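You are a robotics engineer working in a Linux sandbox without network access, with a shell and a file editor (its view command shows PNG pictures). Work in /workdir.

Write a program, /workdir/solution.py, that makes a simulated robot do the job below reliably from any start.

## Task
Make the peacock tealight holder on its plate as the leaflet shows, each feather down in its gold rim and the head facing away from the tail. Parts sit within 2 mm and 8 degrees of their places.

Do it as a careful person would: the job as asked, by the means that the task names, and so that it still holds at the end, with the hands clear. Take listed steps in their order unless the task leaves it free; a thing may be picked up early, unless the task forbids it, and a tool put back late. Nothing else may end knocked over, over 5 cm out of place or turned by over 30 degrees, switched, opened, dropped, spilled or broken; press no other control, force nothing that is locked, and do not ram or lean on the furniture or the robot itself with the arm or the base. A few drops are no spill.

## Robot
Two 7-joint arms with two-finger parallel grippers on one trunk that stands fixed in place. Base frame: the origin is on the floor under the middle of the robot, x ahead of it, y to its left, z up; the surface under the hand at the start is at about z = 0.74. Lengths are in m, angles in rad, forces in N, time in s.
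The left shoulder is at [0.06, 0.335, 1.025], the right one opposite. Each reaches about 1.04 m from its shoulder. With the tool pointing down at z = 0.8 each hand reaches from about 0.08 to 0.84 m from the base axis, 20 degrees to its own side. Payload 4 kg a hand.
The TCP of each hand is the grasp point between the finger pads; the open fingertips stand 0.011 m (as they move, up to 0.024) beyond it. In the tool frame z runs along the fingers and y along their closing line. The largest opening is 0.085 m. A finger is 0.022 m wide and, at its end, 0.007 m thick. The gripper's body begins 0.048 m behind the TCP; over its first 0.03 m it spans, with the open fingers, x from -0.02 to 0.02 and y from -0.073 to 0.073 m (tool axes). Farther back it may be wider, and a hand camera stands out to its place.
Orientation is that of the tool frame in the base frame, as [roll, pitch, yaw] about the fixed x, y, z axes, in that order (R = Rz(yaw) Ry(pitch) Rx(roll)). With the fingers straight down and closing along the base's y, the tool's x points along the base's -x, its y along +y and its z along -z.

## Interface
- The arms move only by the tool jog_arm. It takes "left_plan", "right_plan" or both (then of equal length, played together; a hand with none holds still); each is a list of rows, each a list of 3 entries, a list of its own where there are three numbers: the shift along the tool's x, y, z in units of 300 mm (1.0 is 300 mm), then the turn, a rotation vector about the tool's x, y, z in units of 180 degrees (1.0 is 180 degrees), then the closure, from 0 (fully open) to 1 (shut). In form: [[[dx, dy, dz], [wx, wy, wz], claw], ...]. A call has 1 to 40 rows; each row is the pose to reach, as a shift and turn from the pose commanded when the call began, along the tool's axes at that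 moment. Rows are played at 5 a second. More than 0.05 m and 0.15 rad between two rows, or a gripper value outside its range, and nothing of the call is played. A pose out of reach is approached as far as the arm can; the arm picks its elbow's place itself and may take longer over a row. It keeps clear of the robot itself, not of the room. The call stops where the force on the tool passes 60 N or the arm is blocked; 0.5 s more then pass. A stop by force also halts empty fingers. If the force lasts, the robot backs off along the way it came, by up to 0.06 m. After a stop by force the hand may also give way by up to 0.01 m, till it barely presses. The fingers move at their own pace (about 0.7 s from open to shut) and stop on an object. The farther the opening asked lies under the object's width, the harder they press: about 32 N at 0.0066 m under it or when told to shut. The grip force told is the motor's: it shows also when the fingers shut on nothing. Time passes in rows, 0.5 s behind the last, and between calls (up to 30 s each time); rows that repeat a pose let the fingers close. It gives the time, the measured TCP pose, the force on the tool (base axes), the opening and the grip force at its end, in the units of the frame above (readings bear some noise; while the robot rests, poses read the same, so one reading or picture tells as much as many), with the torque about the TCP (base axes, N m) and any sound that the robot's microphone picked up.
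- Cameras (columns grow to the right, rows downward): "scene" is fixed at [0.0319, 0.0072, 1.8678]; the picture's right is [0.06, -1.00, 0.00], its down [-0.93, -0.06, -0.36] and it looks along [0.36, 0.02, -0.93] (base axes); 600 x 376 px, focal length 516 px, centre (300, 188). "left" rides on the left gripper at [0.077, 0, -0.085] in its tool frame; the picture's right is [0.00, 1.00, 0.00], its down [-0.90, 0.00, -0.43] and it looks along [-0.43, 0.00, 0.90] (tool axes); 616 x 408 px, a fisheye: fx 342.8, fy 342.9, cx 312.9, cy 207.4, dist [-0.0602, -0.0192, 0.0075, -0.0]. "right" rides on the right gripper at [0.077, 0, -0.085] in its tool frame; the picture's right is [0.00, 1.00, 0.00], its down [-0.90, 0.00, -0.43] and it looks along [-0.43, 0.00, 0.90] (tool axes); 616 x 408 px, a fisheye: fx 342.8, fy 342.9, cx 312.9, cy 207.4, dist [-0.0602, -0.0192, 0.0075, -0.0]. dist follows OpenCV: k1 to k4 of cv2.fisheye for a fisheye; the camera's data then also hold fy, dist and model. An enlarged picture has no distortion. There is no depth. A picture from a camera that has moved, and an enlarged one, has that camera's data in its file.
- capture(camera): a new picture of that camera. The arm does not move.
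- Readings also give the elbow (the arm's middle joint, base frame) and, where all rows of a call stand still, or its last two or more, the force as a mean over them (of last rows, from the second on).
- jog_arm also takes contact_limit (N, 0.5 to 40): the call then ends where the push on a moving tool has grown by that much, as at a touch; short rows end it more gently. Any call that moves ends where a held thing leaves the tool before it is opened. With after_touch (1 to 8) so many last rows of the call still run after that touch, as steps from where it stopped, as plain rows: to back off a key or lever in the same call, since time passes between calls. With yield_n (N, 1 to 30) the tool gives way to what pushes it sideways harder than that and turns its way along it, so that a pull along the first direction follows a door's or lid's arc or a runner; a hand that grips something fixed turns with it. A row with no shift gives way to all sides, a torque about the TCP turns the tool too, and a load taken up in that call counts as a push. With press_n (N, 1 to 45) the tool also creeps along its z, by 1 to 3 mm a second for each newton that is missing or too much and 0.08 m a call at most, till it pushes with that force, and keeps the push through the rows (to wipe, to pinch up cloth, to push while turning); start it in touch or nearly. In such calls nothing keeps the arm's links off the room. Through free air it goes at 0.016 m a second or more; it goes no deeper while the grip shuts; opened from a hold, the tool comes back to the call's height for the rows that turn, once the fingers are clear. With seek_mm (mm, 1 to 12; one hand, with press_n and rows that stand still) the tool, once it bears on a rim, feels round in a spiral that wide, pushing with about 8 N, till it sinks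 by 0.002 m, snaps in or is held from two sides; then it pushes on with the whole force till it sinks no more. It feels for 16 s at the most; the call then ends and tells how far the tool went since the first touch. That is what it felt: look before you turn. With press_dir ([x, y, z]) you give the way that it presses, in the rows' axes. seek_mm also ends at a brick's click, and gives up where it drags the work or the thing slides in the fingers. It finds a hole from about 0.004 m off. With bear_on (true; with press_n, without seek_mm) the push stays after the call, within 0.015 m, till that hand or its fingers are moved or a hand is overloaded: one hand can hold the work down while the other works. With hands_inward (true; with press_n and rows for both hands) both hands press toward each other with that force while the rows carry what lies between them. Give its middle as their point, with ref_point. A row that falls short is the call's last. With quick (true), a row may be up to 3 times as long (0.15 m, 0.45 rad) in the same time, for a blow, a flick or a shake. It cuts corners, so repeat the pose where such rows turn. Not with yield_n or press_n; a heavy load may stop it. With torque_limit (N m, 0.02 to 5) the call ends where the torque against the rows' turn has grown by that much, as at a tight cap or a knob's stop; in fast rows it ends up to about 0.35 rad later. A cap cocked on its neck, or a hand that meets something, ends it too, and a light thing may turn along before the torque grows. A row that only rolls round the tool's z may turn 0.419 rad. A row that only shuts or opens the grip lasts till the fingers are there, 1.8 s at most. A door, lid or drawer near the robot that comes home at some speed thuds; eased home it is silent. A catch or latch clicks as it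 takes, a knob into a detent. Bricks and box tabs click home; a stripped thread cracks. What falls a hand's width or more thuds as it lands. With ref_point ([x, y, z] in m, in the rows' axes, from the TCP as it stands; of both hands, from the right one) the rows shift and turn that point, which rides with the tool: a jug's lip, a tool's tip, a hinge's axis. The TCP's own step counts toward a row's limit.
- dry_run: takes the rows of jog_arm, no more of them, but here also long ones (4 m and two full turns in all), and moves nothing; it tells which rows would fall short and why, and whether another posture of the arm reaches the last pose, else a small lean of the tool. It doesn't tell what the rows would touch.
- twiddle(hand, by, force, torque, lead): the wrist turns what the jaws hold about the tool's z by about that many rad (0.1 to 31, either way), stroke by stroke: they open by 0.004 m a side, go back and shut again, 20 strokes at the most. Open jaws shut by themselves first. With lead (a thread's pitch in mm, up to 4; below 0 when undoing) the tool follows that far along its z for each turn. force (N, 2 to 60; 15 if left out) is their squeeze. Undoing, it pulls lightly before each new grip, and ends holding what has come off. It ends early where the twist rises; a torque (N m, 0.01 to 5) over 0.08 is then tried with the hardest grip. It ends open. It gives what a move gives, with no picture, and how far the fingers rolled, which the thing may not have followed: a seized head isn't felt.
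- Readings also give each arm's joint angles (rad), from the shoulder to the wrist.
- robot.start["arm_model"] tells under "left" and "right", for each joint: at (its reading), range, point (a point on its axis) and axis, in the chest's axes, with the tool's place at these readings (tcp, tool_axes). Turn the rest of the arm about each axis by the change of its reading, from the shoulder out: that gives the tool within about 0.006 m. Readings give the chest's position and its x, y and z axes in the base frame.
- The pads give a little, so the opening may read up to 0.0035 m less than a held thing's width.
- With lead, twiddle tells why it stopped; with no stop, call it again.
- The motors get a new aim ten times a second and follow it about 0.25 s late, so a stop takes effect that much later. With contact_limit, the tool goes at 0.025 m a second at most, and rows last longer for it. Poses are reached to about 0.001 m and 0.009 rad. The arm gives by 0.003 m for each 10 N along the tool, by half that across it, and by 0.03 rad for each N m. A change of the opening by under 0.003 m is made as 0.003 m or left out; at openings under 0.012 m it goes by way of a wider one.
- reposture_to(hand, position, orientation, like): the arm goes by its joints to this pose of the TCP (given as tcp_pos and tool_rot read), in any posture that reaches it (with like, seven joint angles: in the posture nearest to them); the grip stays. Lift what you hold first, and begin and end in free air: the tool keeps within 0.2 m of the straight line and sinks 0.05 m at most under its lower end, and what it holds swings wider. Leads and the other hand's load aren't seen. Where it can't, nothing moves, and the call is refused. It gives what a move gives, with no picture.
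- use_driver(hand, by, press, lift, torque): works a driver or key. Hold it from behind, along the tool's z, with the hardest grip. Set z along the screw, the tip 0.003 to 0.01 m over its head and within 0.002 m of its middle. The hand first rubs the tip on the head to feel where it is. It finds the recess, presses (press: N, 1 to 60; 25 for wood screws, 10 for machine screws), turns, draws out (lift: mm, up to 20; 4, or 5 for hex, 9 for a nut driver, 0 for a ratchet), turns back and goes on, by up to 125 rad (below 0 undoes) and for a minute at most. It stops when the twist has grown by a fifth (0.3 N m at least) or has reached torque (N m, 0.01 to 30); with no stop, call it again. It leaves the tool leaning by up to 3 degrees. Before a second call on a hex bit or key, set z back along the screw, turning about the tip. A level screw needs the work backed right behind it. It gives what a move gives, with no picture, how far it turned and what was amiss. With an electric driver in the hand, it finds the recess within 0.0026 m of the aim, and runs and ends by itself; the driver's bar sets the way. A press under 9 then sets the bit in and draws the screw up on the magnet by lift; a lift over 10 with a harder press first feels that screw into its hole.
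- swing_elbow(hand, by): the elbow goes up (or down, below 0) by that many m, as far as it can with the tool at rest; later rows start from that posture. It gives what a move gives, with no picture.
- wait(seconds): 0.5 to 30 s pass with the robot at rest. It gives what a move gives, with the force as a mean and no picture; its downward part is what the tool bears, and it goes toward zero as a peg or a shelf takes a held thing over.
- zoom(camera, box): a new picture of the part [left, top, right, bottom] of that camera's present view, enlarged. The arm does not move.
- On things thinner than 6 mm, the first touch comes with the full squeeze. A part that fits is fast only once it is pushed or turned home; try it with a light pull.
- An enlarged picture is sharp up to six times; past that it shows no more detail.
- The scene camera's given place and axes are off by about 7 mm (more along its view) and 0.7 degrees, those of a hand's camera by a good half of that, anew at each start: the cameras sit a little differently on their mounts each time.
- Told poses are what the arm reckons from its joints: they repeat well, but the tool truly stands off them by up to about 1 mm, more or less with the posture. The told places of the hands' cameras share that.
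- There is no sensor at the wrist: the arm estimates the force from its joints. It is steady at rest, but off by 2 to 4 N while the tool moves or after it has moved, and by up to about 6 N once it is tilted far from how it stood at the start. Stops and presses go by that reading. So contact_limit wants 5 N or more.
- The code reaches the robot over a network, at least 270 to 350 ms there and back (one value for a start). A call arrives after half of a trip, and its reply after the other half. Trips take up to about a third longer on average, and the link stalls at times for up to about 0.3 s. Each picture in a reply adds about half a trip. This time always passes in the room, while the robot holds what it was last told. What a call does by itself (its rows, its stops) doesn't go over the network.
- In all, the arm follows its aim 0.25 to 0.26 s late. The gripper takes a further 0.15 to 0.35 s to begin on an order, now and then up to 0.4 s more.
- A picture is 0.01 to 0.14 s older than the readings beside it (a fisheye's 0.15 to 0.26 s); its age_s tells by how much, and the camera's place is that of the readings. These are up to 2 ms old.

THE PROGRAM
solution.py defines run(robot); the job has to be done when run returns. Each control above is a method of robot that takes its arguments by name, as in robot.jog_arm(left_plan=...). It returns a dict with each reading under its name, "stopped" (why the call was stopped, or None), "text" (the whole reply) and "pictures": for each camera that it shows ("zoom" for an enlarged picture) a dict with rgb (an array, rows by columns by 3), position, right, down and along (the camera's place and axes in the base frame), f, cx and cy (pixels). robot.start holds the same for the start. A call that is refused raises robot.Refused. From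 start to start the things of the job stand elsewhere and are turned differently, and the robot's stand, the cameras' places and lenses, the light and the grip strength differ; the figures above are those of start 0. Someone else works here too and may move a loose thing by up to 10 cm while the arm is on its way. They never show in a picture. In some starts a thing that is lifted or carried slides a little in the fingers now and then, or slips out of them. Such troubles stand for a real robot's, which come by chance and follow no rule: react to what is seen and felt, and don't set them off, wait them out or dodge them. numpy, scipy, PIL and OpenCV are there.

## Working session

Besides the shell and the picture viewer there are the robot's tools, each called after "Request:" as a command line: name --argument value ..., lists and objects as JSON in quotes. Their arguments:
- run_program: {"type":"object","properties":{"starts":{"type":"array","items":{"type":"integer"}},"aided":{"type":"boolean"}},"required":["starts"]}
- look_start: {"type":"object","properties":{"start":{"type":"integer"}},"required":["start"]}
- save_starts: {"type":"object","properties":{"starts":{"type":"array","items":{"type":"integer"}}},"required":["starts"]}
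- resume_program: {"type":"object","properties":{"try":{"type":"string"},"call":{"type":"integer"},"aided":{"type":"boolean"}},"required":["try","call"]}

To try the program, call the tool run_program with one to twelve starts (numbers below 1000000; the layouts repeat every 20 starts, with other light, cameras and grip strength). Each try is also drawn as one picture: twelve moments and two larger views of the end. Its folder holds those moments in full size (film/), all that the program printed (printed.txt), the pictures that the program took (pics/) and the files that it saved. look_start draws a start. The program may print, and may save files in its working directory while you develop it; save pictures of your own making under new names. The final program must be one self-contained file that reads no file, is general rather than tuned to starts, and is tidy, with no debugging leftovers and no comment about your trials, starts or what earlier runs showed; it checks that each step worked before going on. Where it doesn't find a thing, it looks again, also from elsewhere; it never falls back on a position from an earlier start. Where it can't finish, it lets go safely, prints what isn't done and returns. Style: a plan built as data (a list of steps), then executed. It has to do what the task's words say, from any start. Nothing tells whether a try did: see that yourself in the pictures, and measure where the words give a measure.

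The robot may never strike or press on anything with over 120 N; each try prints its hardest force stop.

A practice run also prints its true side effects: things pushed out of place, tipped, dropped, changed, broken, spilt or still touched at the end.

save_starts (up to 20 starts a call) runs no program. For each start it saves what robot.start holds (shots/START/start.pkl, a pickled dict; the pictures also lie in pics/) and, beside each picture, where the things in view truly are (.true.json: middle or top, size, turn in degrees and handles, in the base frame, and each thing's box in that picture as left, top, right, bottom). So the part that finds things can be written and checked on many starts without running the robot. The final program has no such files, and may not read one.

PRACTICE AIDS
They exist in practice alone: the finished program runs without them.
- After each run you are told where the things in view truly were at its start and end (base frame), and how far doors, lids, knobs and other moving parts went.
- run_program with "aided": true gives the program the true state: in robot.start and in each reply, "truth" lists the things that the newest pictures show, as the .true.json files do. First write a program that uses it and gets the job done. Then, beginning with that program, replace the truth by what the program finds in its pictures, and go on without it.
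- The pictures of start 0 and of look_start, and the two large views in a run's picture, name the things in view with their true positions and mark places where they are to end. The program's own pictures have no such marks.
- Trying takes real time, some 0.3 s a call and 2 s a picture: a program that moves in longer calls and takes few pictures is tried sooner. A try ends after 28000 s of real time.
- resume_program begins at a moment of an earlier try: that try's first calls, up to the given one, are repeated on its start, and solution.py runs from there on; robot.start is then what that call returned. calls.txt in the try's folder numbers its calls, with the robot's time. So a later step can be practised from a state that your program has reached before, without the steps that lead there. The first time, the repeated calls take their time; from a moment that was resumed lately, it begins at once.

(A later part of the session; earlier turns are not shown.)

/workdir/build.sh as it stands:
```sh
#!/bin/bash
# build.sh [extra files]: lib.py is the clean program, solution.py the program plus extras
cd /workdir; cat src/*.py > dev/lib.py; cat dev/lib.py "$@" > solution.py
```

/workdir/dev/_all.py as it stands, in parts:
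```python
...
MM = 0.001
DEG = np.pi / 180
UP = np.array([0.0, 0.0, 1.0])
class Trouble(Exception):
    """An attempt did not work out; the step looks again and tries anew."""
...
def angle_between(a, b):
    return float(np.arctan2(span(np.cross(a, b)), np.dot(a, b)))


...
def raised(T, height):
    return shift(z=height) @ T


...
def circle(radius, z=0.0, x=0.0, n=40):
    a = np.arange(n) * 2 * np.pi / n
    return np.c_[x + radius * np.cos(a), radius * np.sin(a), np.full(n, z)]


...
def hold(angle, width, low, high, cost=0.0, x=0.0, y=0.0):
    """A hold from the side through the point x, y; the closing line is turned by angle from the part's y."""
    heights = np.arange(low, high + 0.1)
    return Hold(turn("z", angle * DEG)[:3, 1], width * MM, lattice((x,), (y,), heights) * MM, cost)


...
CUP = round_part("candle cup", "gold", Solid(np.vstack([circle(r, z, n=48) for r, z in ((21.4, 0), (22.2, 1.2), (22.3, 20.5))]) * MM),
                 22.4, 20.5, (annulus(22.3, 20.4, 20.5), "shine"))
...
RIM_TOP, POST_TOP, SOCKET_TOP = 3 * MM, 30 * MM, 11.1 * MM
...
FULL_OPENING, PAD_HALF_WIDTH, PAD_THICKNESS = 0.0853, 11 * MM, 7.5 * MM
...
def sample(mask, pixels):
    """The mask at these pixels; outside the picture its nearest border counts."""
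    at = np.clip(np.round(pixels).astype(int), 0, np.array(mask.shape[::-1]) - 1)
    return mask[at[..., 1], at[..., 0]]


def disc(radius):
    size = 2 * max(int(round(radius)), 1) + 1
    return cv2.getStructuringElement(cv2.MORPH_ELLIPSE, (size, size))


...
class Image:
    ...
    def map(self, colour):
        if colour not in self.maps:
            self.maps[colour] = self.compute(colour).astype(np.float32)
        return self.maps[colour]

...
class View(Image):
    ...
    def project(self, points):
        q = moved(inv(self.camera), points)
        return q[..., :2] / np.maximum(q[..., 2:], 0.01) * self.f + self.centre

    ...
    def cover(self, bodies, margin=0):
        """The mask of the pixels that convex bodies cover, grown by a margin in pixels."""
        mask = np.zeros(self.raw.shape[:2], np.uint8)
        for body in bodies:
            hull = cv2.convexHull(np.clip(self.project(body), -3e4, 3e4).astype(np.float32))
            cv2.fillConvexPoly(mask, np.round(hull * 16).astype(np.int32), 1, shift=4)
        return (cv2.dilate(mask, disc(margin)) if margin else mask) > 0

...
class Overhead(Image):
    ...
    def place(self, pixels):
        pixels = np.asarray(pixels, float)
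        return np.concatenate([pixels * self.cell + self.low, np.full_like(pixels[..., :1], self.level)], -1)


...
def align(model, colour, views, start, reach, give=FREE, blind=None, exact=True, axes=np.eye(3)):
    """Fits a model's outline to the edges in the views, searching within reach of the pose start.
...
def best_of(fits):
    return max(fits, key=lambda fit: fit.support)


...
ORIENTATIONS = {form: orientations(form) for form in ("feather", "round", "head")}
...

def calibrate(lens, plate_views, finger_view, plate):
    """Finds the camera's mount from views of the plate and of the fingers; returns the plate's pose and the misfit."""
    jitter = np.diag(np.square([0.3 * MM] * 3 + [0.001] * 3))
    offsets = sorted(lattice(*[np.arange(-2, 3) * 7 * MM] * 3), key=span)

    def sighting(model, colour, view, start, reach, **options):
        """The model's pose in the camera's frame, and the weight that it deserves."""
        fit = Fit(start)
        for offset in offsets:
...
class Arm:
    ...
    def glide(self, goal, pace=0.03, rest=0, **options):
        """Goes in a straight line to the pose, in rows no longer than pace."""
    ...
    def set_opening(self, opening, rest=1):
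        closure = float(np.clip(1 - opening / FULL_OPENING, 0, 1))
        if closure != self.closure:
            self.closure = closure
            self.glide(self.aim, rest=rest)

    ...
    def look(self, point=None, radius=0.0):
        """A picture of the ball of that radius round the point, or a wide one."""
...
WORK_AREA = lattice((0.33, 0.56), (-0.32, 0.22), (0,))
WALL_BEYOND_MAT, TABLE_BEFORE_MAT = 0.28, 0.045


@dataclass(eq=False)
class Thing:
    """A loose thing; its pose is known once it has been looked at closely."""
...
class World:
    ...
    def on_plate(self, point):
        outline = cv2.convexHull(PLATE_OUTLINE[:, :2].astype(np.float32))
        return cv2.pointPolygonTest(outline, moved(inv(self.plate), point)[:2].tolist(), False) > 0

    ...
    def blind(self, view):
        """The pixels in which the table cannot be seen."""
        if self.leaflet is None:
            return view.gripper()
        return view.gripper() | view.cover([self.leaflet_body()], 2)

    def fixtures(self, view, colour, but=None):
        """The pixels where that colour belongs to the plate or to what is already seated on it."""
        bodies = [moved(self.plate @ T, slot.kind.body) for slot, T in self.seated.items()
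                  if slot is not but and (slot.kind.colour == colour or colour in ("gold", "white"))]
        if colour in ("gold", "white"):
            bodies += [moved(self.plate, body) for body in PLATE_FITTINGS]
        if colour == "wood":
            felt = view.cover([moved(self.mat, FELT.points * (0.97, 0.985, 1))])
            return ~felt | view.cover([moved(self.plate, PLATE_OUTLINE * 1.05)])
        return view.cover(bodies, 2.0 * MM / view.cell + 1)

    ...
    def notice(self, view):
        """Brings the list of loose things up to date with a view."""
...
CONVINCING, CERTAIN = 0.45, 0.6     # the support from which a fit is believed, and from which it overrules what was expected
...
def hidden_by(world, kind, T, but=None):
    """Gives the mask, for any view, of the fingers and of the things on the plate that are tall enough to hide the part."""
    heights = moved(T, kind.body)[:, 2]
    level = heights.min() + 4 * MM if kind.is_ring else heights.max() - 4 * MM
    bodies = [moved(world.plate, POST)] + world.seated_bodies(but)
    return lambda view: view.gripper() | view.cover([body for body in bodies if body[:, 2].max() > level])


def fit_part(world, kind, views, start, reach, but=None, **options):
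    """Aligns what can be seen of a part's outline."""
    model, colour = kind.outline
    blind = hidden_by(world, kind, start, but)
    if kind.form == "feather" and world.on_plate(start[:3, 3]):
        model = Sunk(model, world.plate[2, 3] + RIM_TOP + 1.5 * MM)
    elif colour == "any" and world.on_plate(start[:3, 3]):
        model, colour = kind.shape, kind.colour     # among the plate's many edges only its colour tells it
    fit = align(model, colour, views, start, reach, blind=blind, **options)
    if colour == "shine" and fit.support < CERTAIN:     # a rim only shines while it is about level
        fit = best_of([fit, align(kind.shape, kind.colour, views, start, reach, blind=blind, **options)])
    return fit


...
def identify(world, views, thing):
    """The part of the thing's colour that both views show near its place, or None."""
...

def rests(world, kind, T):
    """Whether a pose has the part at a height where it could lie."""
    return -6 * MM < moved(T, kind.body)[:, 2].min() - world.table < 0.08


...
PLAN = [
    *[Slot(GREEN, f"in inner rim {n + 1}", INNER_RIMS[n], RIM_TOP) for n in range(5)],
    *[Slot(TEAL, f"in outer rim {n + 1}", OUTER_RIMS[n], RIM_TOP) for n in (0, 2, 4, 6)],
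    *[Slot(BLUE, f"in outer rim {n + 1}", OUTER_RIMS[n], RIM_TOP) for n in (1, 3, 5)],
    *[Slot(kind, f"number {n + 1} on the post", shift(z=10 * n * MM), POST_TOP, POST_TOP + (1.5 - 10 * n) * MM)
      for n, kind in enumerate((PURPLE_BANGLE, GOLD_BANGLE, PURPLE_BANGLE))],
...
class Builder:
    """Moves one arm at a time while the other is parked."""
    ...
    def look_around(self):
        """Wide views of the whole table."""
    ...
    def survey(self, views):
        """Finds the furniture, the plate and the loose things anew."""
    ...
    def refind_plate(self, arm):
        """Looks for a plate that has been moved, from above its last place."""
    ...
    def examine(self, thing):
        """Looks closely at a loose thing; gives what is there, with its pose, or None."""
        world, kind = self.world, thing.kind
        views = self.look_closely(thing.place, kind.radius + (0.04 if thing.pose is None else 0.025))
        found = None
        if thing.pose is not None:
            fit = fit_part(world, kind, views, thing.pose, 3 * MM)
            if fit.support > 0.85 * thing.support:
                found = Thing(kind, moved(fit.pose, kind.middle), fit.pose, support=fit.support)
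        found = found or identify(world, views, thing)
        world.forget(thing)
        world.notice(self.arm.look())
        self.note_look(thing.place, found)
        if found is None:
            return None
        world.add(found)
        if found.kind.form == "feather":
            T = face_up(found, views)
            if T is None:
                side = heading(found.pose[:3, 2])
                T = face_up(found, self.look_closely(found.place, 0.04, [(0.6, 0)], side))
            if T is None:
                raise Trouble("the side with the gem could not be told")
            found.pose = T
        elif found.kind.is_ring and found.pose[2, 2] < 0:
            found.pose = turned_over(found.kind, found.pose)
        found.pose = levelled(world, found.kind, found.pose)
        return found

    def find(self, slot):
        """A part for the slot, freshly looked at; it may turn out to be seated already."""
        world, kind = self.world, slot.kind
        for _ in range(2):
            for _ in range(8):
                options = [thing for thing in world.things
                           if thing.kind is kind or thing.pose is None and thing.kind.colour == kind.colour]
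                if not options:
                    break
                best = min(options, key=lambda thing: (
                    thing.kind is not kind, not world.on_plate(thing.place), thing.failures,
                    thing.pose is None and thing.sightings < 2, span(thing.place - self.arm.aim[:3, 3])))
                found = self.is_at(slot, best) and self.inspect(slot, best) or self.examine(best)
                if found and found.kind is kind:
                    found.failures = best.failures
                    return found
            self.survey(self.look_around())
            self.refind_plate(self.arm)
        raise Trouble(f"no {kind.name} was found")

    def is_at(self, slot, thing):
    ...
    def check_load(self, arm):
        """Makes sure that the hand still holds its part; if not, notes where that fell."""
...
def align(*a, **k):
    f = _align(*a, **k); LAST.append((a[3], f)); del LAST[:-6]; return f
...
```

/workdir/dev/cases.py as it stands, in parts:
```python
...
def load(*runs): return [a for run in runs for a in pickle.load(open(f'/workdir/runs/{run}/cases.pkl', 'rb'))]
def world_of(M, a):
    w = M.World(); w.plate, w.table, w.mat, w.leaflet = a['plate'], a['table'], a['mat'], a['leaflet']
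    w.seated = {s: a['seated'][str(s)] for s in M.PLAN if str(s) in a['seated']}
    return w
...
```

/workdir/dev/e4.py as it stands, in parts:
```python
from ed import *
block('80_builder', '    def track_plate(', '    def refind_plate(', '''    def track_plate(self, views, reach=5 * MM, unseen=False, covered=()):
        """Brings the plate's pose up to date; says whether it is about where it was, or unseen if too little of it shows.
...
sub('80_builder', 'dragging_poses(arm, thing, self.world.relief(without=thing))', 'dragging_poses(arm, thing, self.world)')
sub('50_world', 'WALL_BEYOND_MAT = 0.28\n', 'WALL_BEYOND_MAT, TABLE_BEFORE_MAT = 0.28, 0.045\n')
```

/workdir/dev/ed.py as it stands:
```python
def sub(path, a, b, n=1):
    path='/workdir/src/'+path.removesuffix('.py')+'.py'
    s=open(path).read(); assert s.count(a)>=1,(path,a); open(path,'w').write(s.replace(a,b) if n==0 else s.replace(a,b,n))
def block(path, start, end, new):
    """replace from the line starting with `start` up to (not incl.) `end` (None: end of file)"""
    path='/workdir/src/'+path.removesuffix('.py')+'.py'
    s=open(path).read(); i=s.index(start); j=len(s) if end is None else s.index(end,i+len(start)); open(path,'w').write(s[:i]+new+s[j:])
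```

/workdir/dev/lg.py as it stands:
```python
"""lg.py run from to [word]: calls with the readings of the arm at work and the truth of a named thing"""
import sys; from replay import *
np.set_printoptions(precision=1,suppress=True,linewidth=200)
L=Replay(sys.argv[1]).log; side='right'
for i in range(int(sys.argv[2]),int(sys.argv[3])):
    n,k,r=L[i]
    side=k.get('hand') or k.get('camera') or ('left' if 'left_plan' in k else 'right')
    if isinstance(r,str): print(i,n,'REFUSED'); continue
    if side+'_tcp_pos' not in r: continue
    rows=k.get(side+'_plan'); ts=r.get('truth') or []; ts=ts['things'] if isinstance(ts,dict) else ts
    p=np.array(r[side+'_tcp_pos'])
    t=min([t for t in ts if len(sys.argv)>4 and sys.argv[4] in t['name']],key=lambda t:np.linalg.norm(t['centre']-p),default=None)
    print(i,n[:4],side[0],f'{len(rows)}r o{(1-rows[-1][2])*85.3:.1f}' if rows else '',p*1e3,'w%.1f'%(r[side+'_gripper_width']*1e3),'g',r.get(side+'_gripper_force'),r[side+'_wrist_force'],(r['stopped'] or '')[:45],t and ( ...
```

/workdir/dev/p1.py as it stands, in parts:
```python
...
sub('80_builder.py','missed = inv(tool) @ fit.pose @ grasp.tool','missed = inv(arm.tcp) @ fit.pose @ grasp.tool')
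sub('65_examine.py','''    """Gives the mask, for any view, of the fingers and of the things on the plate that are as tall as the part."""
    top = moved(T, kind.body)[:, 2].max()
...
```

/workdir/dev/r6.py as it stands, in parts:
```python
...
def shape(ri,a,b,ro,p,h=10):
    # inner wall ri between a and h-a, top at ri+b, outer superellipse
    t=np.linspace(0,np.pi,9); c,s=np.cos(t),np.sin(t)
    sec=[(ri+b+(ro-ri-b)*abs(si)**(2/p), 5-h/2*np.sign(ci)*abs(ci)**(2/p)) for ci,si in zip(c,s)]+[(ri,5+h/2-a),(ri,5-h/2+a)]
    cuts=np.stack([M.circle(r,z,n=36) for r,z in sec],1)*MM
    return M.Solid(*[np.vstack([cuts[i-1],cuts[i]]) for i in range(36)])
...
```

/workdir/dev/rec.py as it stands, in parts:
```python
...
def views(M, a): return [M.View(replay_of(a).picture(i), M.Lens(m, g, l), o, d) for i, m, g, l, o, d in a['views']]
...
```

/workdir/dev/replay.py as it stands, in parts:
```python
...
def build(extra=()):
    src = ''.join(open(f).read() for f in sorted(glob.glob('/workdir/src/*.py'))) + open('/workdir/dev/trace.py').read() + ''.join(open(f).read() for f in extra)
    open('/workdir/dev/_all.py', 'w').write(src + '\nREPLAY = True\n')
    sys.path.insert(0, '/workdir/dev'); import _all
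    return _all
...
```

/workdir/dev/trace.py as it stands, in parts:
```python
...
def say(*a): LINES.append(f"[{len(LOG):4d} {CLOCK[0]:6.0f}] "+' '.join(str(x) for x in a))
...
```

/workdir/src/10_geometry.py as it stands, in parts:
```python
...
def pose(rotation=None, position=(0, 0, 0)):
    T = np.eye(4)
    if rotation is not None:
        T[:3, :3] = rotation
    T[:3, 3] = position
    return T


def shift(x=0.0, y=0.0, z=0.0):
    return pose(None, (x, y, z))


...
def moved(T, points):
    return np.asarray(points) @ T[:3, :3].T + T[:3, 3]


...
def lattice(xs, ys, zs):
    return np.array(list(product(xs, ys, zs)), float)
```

View /workdir/pics/m.png

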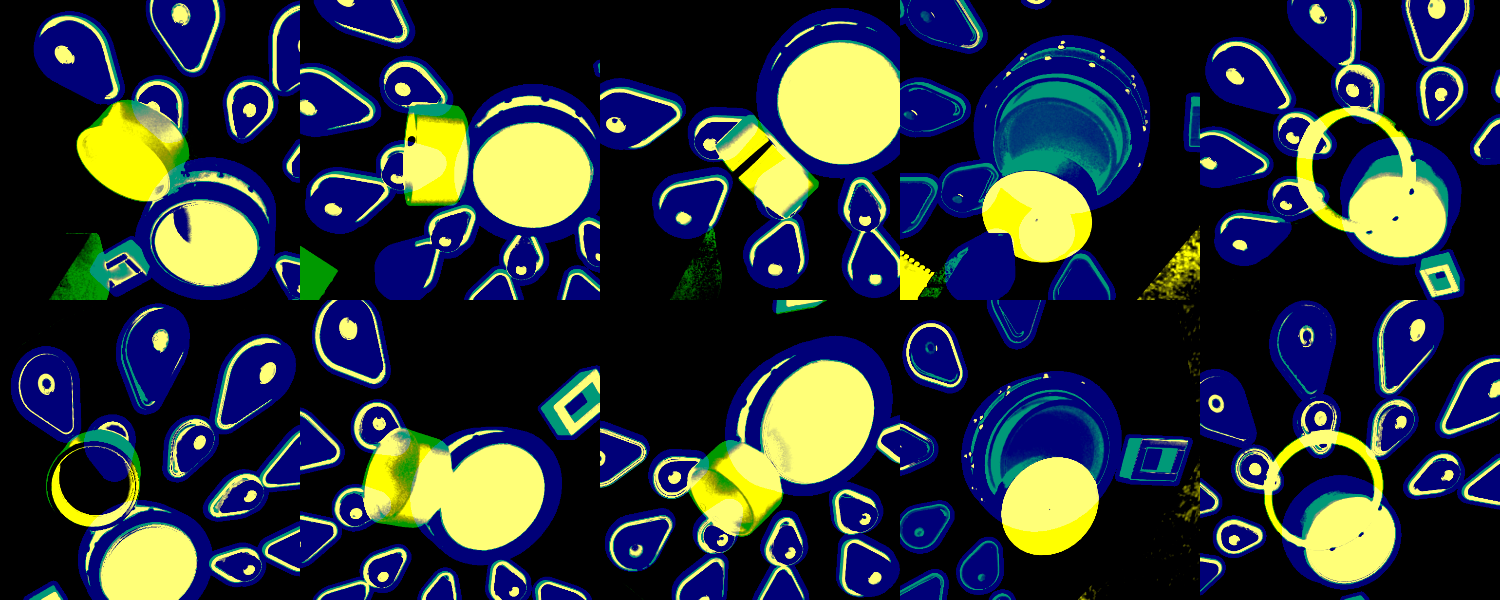

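```bash
cd /workdir/dev; cat ../src/10_geometry.py | sed -n 1,93p; cat > x_match.py <<'EOF'

def poses_covering(kind, views, evidences, near, floor):
    """The poses near a spot, best first, in which a round part's silhouette best covers the evidence in the views."""
    scales = [view.cell / (1.2 * MM) for view in views]
    def small(layer, scale):
        return cv2.resize(layer.astype(np.float32), None, fx=scale, fy=scale, interpolation=cv2.INTER_AREA)
    evidences = [small(e, s) for e, s in zip(evidences, scales)]
    found = []
    steps = np.arange(-40, 41, 2) * MM
    for height, rotation in product(floor + np.array([14, 32, 50]) * MM, ORIENTATIONS["round"][::3]):
        middle = np.r_[near[:2], height]
        T = pose(rotation, middle) @ shift(*-kind.middle)
        shifts = lattice(steps, steps, np.arange(-8, 9, 2) * MM)
        score = 0
        for view, evidence, scale in zip(views, evidences, scales):
            inside = small(view.cover([moved(T, piece) for piece in kind.shape.pieces]), scale)
            band = cv2.dilate(inside, disc(3)) - inside
            template = inside / inside.sum() - band / band.sum()
            anchor = tuple(int(v) for v in np.clip(view.project(middle) * scale, 0, np.array(inside.shape[::-1]) - 1))
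            response = cv2.filter2D(evidence, -1, template, anchor=anchor, borderType=cv2.BORDER_CONSTANT)
            score = score + sample(response, (view.project(middle + shifts) - view.project(middle)) * scale + anchor)
        found.append((float(score.max()), shift(*shifts[score.argmax()]) @ T))
    return sorted(found, key=lambda f: -f[0])
EOF
cat > w8.py <<'EOF'
from cases import *
from rec import views, draw
import time
np.set_printoptions(precision=0,suppress=True)
M=build(['x_match.py'])
rows=[]
for a in load('033_start157','033_start160','033_start161','033_start163'):
    if a['on_plate'] and a['kind'] in ('candle cup','tealight','gold bangle'):
        w=world_of(M,a); kind=next(k for k in M.PARTS if k.name==a['kind']); vs=views(M,a); ev=[]
        for v in vs:
            m=v.map(kind.colour)
            if kind is M.CUP: m=np.maximum(m,v.map('wood')); v.maps['brass']=m
            ev.append(np.where(w.blind(v),0,np.where(m>0.5,~w.fixtures(v,kind.colour),-1)))
        t0=time.time(); P=M.poses_covering(kind,vs,ev,a['place'],w.plate[2,3]); t1=time.time()
        ts=[t for t in a['truth'] if a['kind'].split()[-1] in t['name'] and a['kind'].split()[0] in t['name']]
        t=min(ts,key=lambda t:np.linalg.norm(t['centre']-a['place']))
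        print(a['run'],a['call'],a['kind'],'true',np.array(t['centre'])*1e3,t['tilt'],'%.1fs'%(t1-t0))
        for s,T in P[:4]:
            f=M.fit_part(w,kind,vs,T,4*M.MM)
            out=f'   {s:.2f} {M.moved(T,kind.middle)*1e3} {np.degrees(np.arccos(T[2,2])):.0f} -> s{f.support:.2f} {M.moved(f.pose,kind.middle)*1e3} {np.degrees(np.arccos(f.pose[2,2])):.0f}'
            if kind is M.CUP:
                for col in ('brass','any'):
                    f=M.align(kind.shape,col,vs,T,4*M.MM,blind=M.hidden_by(w,kind,T)); out+=f' | {col} s{f.support:.2f} {M.moved(f.pose,kind.middle)*1e3} {np.degrees(np.arccos(f.pose[2,2])):.0f}'
            print(out)
EOF
python w8.py
```

```text
# ---------------------------------------------------------------- rigid motions

def pose(rotation=None, position=(0, 0, 0)):
    T = np.eye(4)
    if rotation is not None:
        T[:3, :3] = rotation
    T[:3, 3] = position
    return T


def shift(x=0.0, y=0.0, z=0.0):
    return pose(None, (x, y, z))


def spin(vector):
    return cv2.Rodrigues(np.asarray(vector, float))[0]


def turn(axis, angle):
    return pose(spin(np.eye(3)["xyz".index(axis)] * angle))


def inv(T):
    return pose(T[:3, :3].T, -T[:3, :3].T @ T[:3, 3])


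def moved(T, points):
    return np.asarray(points) @ T[:3, :3].T + T[:3, 3]


def twist(six):
    """The motion given by a shift and a rotation vector."""
    return pose(spin(six[3:]), six[:3])


def untwist(T):
    return np.r_[T[:3, 3], Rotation.from_matrix(T[:3, :3]).as_rotvec()]


def unit(v):
    return v / (np.linalg.norm(v, axis=-1, keepdims=True) + 1e-12)


def span(v):
    return float(np.linalg.norm(v))


def angle_between(a, b):
    return float(np.arctan2(span(np.cross(a, b)), np.dot(a, b)))


def rotation_onto(a, b):
    """The smallest rotation that takes direction a to direction b."""
    return spin(unit(np.cross(a, b)) * angle_between(a, b))


def heading(v):
    return float(np.arctan2(v[1], v[0]))


def raised(T, height):
    return shift(z=height) @ T


def backed(T, distance):
    """The tool drawn back along its own axis."""
    return T @ shift(z=-distance)


def upright(T):
    """The pose turned the shortest way so that its z points up."""
    return pose(rotation_onto(T[:3, 2], UP) @ T[:3, :3], T[:3, 3])


def lean(T):
    """The angle by which a tool is off pointing down the z of its frame."""
    return angle_between(T[:3, 2], -UP)


def tool_down(position, camera_side):
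    """A tool pointing straight down, its camera toward the heading camera_side."""
    return pose(None, position) @ turn("z", camera_side) @ turn("x", np.pi)


def circle(radius, z=0.0, x=0.0, n=40):
    a = np.arange(n) * 2 * np.pi / n
    return np.c_[x + radius * np.cos(a), radius * np.sin(a), np.full(n, z)]


def lattice(xs, ys, zs):
    return np.array(list(product(xs, ys, zs)), float)


033_start157 564 gold bangle true [ 424. -131.  787.] 43 5.6s
   1.72 [ 423.9 -131.3  788.7] 52 -> s0.95 [ 424.7 -130.7  786.3] 44
   1.67 [ 423.9 -129.3  788.7] 46 -> s0.96 [ 424.7 -130.7  786.3] 44
   1.64 [ 421.9 -131.3  784.7] 52 -> s0.94 [ 424.7 -130.7  786.3] 44
   1.63 [ 421.9 -133.3  788.7] 57 -> s0.94 [ 424.7 -130.7  786.3] 44
033_start157 697 candle cup true [443. -72. 781.] 23 4.8s
   1.73 [445.8 -69.3 786.7] 26 -> s0.37 [445.5 -70.3 782.2] 22 | brass s0.73 [443.8 -70.7 780.4] 24 | any s0.88 [443.7 -70.8 779.7] 27
   1.70 [445.8 -69.3 786.7] 34 -> s0.92 [443.8 -70.8 780.1] 23 | brass s0.72 [443.7 -70.7 780.4] 24 | any s0.89 [443.7 -70.8 779.7] 27
   1.69 [443.8 -71.3 778.7] 32 -> s0.38 [444.7 -71.1 776.9] 38 | brass s0.39 [444.7 -70.4 779.6] 37 | any s0.48 [443.8 -70.7 776.8] 40
   1.69 [445.8 -69.3 786.7] 27 -> s0.92 [443.8 -70.8 780.2] 23 | brass s0.73 [443.8 -70.7 780.4] 24 | any s0.88 [443.7 -70.8 779.7] 27
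033_start160 760 candle cup true [419. -11. 787.] 69 4.9s
   2.03 [418.5 -12.1 787.5] 79 -> s0.55 [417.7 -11.2 785.3] 68 | brass s0.87 [417.7 -11.2 786. ] 68 | any s0.81 [417.8 -11.6 786.9] 71
   1.97 [418.5 -12.1 787.5] 75 -> s0.55 [417.7 -11.2 785.3] 68 | brass s0.86 [417.7 -11.2 785.9] 68 | any s0.82 [417.8 -11.6 786.9] 71
   1.95 [418.5 -12.1 787.5] 83 -> s0.56 [417.7 -11.1 785.4] 68 | brass s0.87 [417.7 -11.2 786. ] 68 | any s0.82 [417.7 -11.4 786.8] 72
   1.93 [418.5 -12.1 787.5] 58 -> s0.56 [417.7 -11.2 785.3] 68 | brass s0.86 [417.7 -11.2 785.9] 68 | any s0.81 [417.8 -11.6 787. ] 71
033_start160 765 candle cup true [419. -11. 787.] 69 4.7s
   1.97 [419.  -13.1 787.5] 58 -> s0.55 [417.6 -10.9 785.4] 69 | brass s0.75 [417.6 -10.9 785.7] 68 | any s0.93 [417.6 -10.9 785.6] 68
   1.94 [419.  -13.1 789.5] 63 -> s0.37 [418.3 -11.4 786.9] 67 | brass s0.75 [417.6 -10.9 785.7] 68 | any s0.93 [417.6 -10.9 785.6] 68
   1.93 [419.  -13.1 789.5] 79 -> s0.60 [417.9 -11.2 785.9] 71 | brass s0.75 [417.6 -10.9 785.7] 68 | any s0.92 [418.  -11.1 786.3] 71
   1.93 [417.  -11.1 783.5] 53 -> s0.59 [417.9 -11.2 785.9] 71 | brass s0.75 [417.6 -10.9 785.6] 68 | any s0.93 [417.6 -10.9 785.6] 68
033_start160 775 candle cup true [419. -11. 787.] 69 3.9s
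   2.07 [419.5 -13.8 787.5] 83 -> s0.39 [417.9 -11.4 787. ] 72 | brass s0.78 [418.  -11.2 786.5] 69 | any s0.83 [418.  -11.2 786.5] 69
   2.07 [419.5 -13.8 787.5] 79 -> s0.40 [417.9 -11.4 787. ] 72 | brass s0.77 [418.  -11.3 786.5] 69 | any s0.83 [418.  -11.2 786.5] 69
   1.99 [417.5  -9.8 787.5] 58 -> s0.38 [417.9 -11.4 787. ] 72 | brass s0.77 [418.  -11.3 786.5] 69 | any s0.83 [418.  -11.2 786.5] 69
   1.99 [419.5 -13.8 789.5] 75 -> s0.39 [417.9 -11.4 787. ] 72 | brass s0.77 [418.  -11.2 786.5] 69 | any s0.82 [418.  -11.2 786.5] 69
033_start160 780 candle cup true [419. -11. 787.] 69 4.0s
   2.04 [419.4 -12.2 787.5] 58 -> s0.36 [420.1 -12.2 789.9] 58 | brass s0.77 [417.8 -10.8 786.3] 68 | any s0.89 [417.9 -10.7 786.5] 69
   1.99 [417.4 -10.2 787.5] 83 -> s0.51 [418.8 -10.2 788. ] 70 | brass s0.77 [417.9 -10.8 786.4] 69 | any s0.91 [417.8 -10.7 786.4] 69
   1.98 [419.4 -12.2 787.5] 53 -> s0.38 [419.9 -10.1 789.8] 67 | brass s0.77 [417.8 -10.8 786.3] 68 | any s0.54 [418.3 -11.3 786.7] 62
   1.97 [419.4 -10.2 789.5] 63 -> s0.53 [418.  -10.5 786.9] 70 | brass s0.77 [417.8 -10.8 786.3] 68 | any s0.91 [417.8 -10.7 786.4] 69
033_start160 786 candle cup true [419. -11. 787.] 69 4.0s
   1.96 [418.1 -11.6 793.5] 53 -> s0.31 [417.6 -12.8 791. ] 59 | brass s0.38 [418.3 -11.3 791.8] 59 | any s0.83 [419.6 -10.7 786.2] 69
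   1.91 [420.1 -11.6 787.5] 58 -> s0.32 [418.4 -12.9 790. ] 59 | brass s0.75 [419.5 -10.7 786.2] 69 | any s0.89 [419.6 -10.9 786.3] 68
   1.80 [422.1 -11.6 785.5] 53 -> s0.47 [419.6 -10.8 786.1] 69 | brass s0.49 [420.  -12.4 788.8] 59 | any s0.61 [419.7 -11.2 786.3] 53
   1.79 [420.1 -11.6 787.5] 63 -> s0.52 [419.6 -11.  786.4] 67 | brass s0.73 [419.6 -10.7 786.2] 69 | any s0.83 [419.6 -10.7 786.2] 69
033_start160 791 candle cup true [419. -11. 787.] 69 4.0s
   2.09 [420.3 -14.1 787.5] 79 -> s0.41 [419.4 -11.  785.9] 71 | brass s0.74 [419.6 -10.9 785.4] 69 | any s0.87 [419.5 -10.8 785.3] 70
   2.06 [420.3 -14.1 787.5] 83 -> s0.41 [419.4 -11.  785.9] 71 | brass s0.74 [419.6 -10.9 785.4] 69 | any s0.88 [419.5 -10.8 785.3] 70
   2.04 [420.3 -12.1 787.5] 31 -> s0.31 [419.2  -8.5 784.5] 21 | brass s0.35 [419.2 -10.6 785.3] 26 | any s0.46 [419.6 -11.7 786.9] 33
   2.04 [420.3 -14.1 787.5] 75 -> s0.40 [419.4 -11.  785.9] 71 | brass s0.74 [419.6 -10.9 785.4] 69 | any s0.87 [419.5 -10.8 785.3] 70
033_start160 796 candle cup true [419. -11. 787.] 69 4.7s
   2.01 [420.  -12.8 787.5] 58 -> s0.30 [419.7 -13.2 785.2] 61 | brass s0.72 [419.6 -10.9 786. ] 68 | any s0.81 [419.6 -10.9 786.1] 68
   1.97 [420.  -10.8 787.5] 83 -> s0.51 [420.4 -10.3 787.6] 70 | brass s0.64 [419.7 -10.9 786.1] 69 | any s0.82 [419.6 -11.1 785.8] 70
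   1.95 [420.  -10.8 787.5] 63 -> s0.54 [420.2 -10.4 787.2] 70 | brass s0.71 [419.6 -10.9 786. ] 68 | any s0.55 [419.   -9.8 785.6] 66
   1.92 [420.  -12.8 787.5] 53 -> s0.35 [421.6 -12.3 789.5] 58 | brass s0.71 [419.6 -10.9 786. ] 68 | any s0.69 [420.  -11.3 786.2] 66
033_start160 863 tealight true [398.  43. 813.] 0 4.3s
   2.05 [397.5  43.6 811.5] 0 -> s0.87 [397.3  43.2 813.5] 3
   1.90 [395.5  45.6 811.5] 20 -> s0.88 [397.3  43.2 813.5] 3
   1.85 [397.5  45.6 813.5] 18 -> s0.87 [397.3  43.2 813.4] 3
   1.83 [395.5  43.6 809.5] 8 -> s0.88 [397.3  43.2 813.5] 3
033_start160 868 tealight true [398.  43. 813.] 0 4.3s
   1.56 [398.6  48.8 811.5] 28 -> s0.82 [397.2  43.  813.5] 1
   1.55 [396.6  44.8 819.5] 23 -> s0.82 [397.2  43.  813.5] 1
   1.54 [398.6  46.8 809.5] 18 -> s0.82 [397.2  43.  813.5] 1
   1.54 [398.6  50.8 809.5] 36 -> s0.81 [397.2  43.  813.5] 1
033_start161 445 gold bangle true [ 375. -177.  787.] 44 5.1s
   1.52 [ 374.8 -179.8  785.9] 46 -> s0.91 [ 375.5 -178.4  786.4] 44
   1.49 [ 376.8 -179.8  791.9] 46 -> s0.91 [ 375.5 -178.4  786.4] 44
   1.44 [ 374.8 -177.8  783.9] 41 -> s0.91 [ 375.4 -178.4  786.4] 45
   1.42 [ 376.8 -177.8  787.9] 41 -> s0.91 [ 375.4 -178.4  786.4] 45
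033_start161 478 gold bangle true [ 373. -179.  787.] 42 4.7s
   1.56 [ 370.9 -180.4  783.9] 46 -> s0.77 [ 373.4 -179.8  786.2] 43
   1.48 [ 372.9 -178.4  787.9] 46 -> s0.76 [ 373.4 -179.7  786.1] 42
   1.45 [ 370.9 -182.4  785.9] 52 -> s0.77 [ 373.4 -179.7  786.1] 43
   1.44 [ 370.9 -180.4  787.9] 52 -> s0.78 [ 373.4 -179.7  786.2] 43
033_start163 505 gold bangle true [527. -65. 790.] 24 6.1s
   1.41 [529.1 -65.7 789.7] 38 -> s0.81 [527.1 -67.  790. ] 24
   1.39 [527.1 -67.7 791.7] 31 -> s0.81 [527.1 -66.9 790. ] 24
   1.37 [525.1 -67.7 787.7] 22 -> s0.79 [527.  -66.9 790. ] 24
   1.22 [525.1 -67.7 789.7] 8 -> s0.82 [527.1 -66.9 790. ] 25
```

```bash
cd /workdir/dev; cat > e.py <<'EOF'
from ed import *
sub('35_fit','''def calibrate(lens,''','''def poses_covering(kind, views, evidence, near):
    """The poses near a point, best first, in which a round part's silhouette best covers each view's evidence for it."""
    def coarse(view, layer):
        scale = view.cell / (1.2 * MM)
        return cv2.resize(layer.astype(np.float32), None, fx=scale, fy=scale, interpolation=cv2.INTER_AREA)

    steps, results = np.arange(-40, 41, 2) * MM, []
    shifts, layers = lattice(steps, steps, np.arange(-8, 9, 2) * MM), list(map(coarse, views, evidence))
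    for rise, rotation in product((-18 * MM, 0, 18 * MM), ORIENTATIONS["round"][::3]):
        middle = near + UP * rise
        T, scores = pose(rotation, middle) @ shift(*-kind.middle), 0
        for view, layer in zip(views, layers):
            inside = coarse(view, view.cover([moved(T, piece) for piece in kind.shape.pieces]))
            band = cv2.dilate(inside, disc(3)) - inside
            pixels = view.project(middle + shifts) * view.cell / (1.2 * MM)
            anchor = np.clip(pixels[len(pixels) // 2], 0, np.array(layer.shape[::-1]) - 1).astype(int)
            template = inside / (inside.sum() + 1) - band / (band.sum() + 1)
            response = cv2.filter2D(layer, -1, template, anchor=anchor.tolist(), borderType=cv2.BORDER_CONSTANT)
            scores = scores + sample(response, pixels - 0.5)
        results.append((float(scores.max()), shift(*shifts[scores.argmax()]) @ T))
    return [T for _, T in sorted(results, key=lambda result: -result[0])]


def calibrate(lens,''')
sub('65_examine','''        fit = best_of([fit, align(kind.shape, kind.colour, views, start, reach, blind=blind, **options)])
''','''        colours = [kind.colour] + ["any"] * (angle_between(start[:3, 2], UP) > 15 * DEG)
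        fit = best_of([fit] + [align(kind.shape, colour, views, start, reach, blind=blind, **options) for colour in colours])
''')
sub('65_examine','''def rests(world, kind, T):''','''def single_out(world, views, thing):
    """A part on the plate whose colour the plate's own gold and its glare have too, or None."""
    kind = thing.kind
    likeness = [np.maximum(view.map(kind.colour), view.map("wood") * (kind is CUP)) for view in views]
    evidence = [np.where(alike > 0.5, ~world.fixtures(view, kind.colour), -1) * ~world.blind(view)
                for view, alike in zip(views, likeness)]
    near = np.r_[thing.place[:2], world.plate[2, 3] + POST_TOP]
    fit = best_of(fit_part(world, kind, views, T, 4 * MM) for T in poses_covering(kind, views, evidence, near)[:5])
    bodies = [moved(fit.pose, piece) for piece in kind.shape.pieces]
    unexplained = np.concatenate([layer[view.cover(bodies)] for view, layer in zip(views, evidence)])
    if fit.support > CERTAIN and unexplained.mean() > 0.1 and rests(world, kind, fit.pose):
        return Thing(kind, moved(fit.pose, kind.middle), fit.pose, support=fit.support)
    return None


def rests(world, kind, T):''')
sub('80_builder','''        found = found or identify(world, views, thing)
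''','''        if not found and kind.colour in PLATE_COLOURS and world.on_plate(thing.place):
            found = single_out(world, views, thing)
        found = found or identify(world, views, thing)
''')
sub('50_world','''(slot.kind.colour == colour or colour in ("gold", "white"))]
        if colour in ("gold", "white"):''','''(slot.kind.colour == colour or colour in PLATE_COLOURS)]
        if colour in PLATE_COLOURS:''')
sub('50_world','''WALL_BEYOND_MAT, TABLE_BEFORE_MAT = 0.28, 0.045
''','''WALL_BEYOND_MAT, TABLE_BEFORE_MAT = 0.28, 0.045
PLATE_COLOURS = ("gold", "white")       # those of the plate's fittings, in the shade and in the glare
''')
sub('80_builder','''            self.survey(self.look_around())
            self.refind_plate(self.arm)
        raise Trouble(f"no {kind.name} was found")
''','''            self.search(kind)
        raise Trouble(f"no {kind.name} was found")

    def search(self, kind):
        """Looks over the whole table and the plate for a part that has got lost."""
        world = self.world
        self.survey(self.look_around())
        self.refind_plate(self.arm)
        world.notice(self.arm.look())
        if kind.colour in PLATE_COLOURS:
            for spot in moved(world.plate, circle(0.05, 15 * MM, n=4)):
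                if all(thing.kind is not kind or thing.sightings < 2 and thing.pose is None for thing in world.things):
                    self.examine(Thing(kind, spot))
''')
EOF
python e.py; cat > w9.py <<'EOF'
from cases import *
from rec import views, draw
import time
np.set_printoptions(precision=0,suppress=True)
M=build()
for a in load('033_start157','033_start160','033_start161','033_start163'):
    if a['on_plate'] and a['kind'] in ('candle cup','tealight','gold bangle'):
        w=world_of(M,a); vs=views(M,a); out=[]
        for kind in (M.CUP,M.TEALIGHT,M.GOLD_BANGLE):
            r=M.single_out(w,vs,M.Thing(kind,a['place']))
            out.append(r and (r.kind.name,r.place*1e3,round(np.degrees(np.arccos(r.pose[2,2]))),round(float(r.support),2)))
        print(a['run'],a['call'],a['kind'],out)
EOF
python w9.py; head -5 ../runs/033_start157/calls.txt; sed -n '690,696p' ../runs/033_start157/calls.txt | cut -c1-150;  python lg.py 033_start157 688 696
```

```text
033_start157 564 gold bangle [None, None, ('gold bangle', array([ 424.7, -130.7,  786.3]), 44, 0.95)]
033_start157 697 candle cup [('candle cup', array([443.8, -70.8, 780.2]), 23, 0.92), None, None]
033_start160 760 candle cup [('candle cup', array([417.8, -11.6, 787. ]), 71, 0.82), None, None]
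033_start160 765 candle cup [('candle cup', array([417.5, -10.8, 785.4]), 69, 0.96), None, None]
033_start160 775 candle cup [('candle cup', array([418. , -11.2, 786.5]), 69, 0.83), None, None]
033_start160 780 candle cup [('candle cup', array([417.8, -10.7, 786.4]), 69, 0.91), None, None]
033_start160 786 candle cup [('candle cup', array([419.6, -10.7, 786.1]), 69, 0.84), None, None]
033_start160 791 candle cup [('candle cup', array([419.5, -10.8, 785.3]), 70, 0.88), None, None]
033_start160 796 candle cup [('candle cup', array([419.6, -11.1, 785.8]), 70, 0.82), None, None]
033_start160 863 tealight [None, ('tealight', array([397.3,  43.2, 813.5]), 3, 0.89), None]
033_start160 868 tealight [None, ('tealight', array([397.2,  43. , 813.5]), 1, 0.83), None]
033_start161 445 gold bangle [None, None, ('gold bangle', array([ 375.5, -178.4,  786.4]), 44, 0.92)]
033_start161 478 gold bangle [None, None, ('gold bangle', array([ 373.4, -179.7,  786.2]), 43, 0.78)]
033_start163 505 gold bangle [None, None, ('gold bangle', array([527.1, -66.9, 790. ]), 25, 0.82)]
1 0.9 s jog_arm
2 2.2 s jog_arm
3 5.1 s reposture_to
4 7.7 s reposture_to
5 10.6 s reposture_to
690 1347.2 s jog_arm
691 1349.3 s jog_arm
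692 1350.8 s reposture_to
693 1352.8 s jog_arm
694 1353.2 s zoom
695 1355.3 s reposture_to
696 1355.6 s zoom
688 jog_ r 2r o35.8 [452.6 -82.6 853.6] w44.8 g 30.5 [-2.2, -0.8, -0.7]  
689 jog_ r 4r o50.8 [452.8 -82.7 854.1] w50.9 g 0.1 [-2.2, 0.0, 0.1]  
690 jog_ r 1r o50.8 [453.2 -82.8 884.5] w50.9 g 0.1 [-1.0, 2.0, 1.0]  
691 jog_ r 4r o35.8 [453.2 -82.7 884.3] w35.8 g 0.1 [-1.0, 2.1, 1.1]  
692 repo r  [504.3 -95.8 879.1] w35.8 g 0.0 [-1.5, 1.0, 0.7]  
693 jog_ r 2r o85.3 [504.  -95.7 879.4] w85.1 g 0.1 [-1.9, 0.5, 1.5]  
695 repo r  [379.3 -96.3 898.3] w85.1 g 0.1 [-1.0, 0.7, 1.0]  
```

```bash
cd /workdir/dev; cat > drop.py <<'EOF'


# ---- development: lets parts fall near their seats
PLAN[:] = PLAN[:5] + PLAN[12:]
_line_up = Builder.line_up
DROPPED = []
def line_up(self, arm, slot, height):
    if DROPPED.count(slot) < DROP_KINDS.get(slot.kind.name, 0):
        DROPPED.append(slot)
        rng = np.random.default_rng(int(abs(self.world.plate[0, 3]) * 1e7) + len(DROPPED))
        a, r = rng.uniform(0, 6.28), rng.uniform(0.0, 0.045)
        arm.glide(shift(r * np.cos(a), r * np.sin(a), rng.uniform(0.0, 0.02)) @ arm.aim)
        say('DROP', slot, round(r * 1000), round(a / DEG))
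        closure = arm.closure
        arm.set_opening(arm.load.grasp.hold.width + 6 * MM, rest=3)
        arm.glide(raised(arm.aim, 0.03))
        arm.set_opening((1 - closure) * FULL_OPENING, rest=3)
        self.check_load(arm)
    return _line_up(self, arm, slot, height)
Builder.line_up = line_up
DROP_KINDS = {'gold bangle': 1, 'purple bangle': 1, 'candle cup': 2, 'tealight': 2, 'peacock head': 2}
_search = Builder.search
SEARCHES = []
def search(self, kind):
    SEARCHES.append(kind); say('SEARCH', kind.name)
    if SEARCHES.count(kind) > 3: raise RuntimeError('lost ' + kind.name)
    return _search(self, kind)
Builder.search = search
EOF
cd ..; ./build.sh dev/trace.py dev/drop.py; python -c "import solution"
```

```text
(no output)
```

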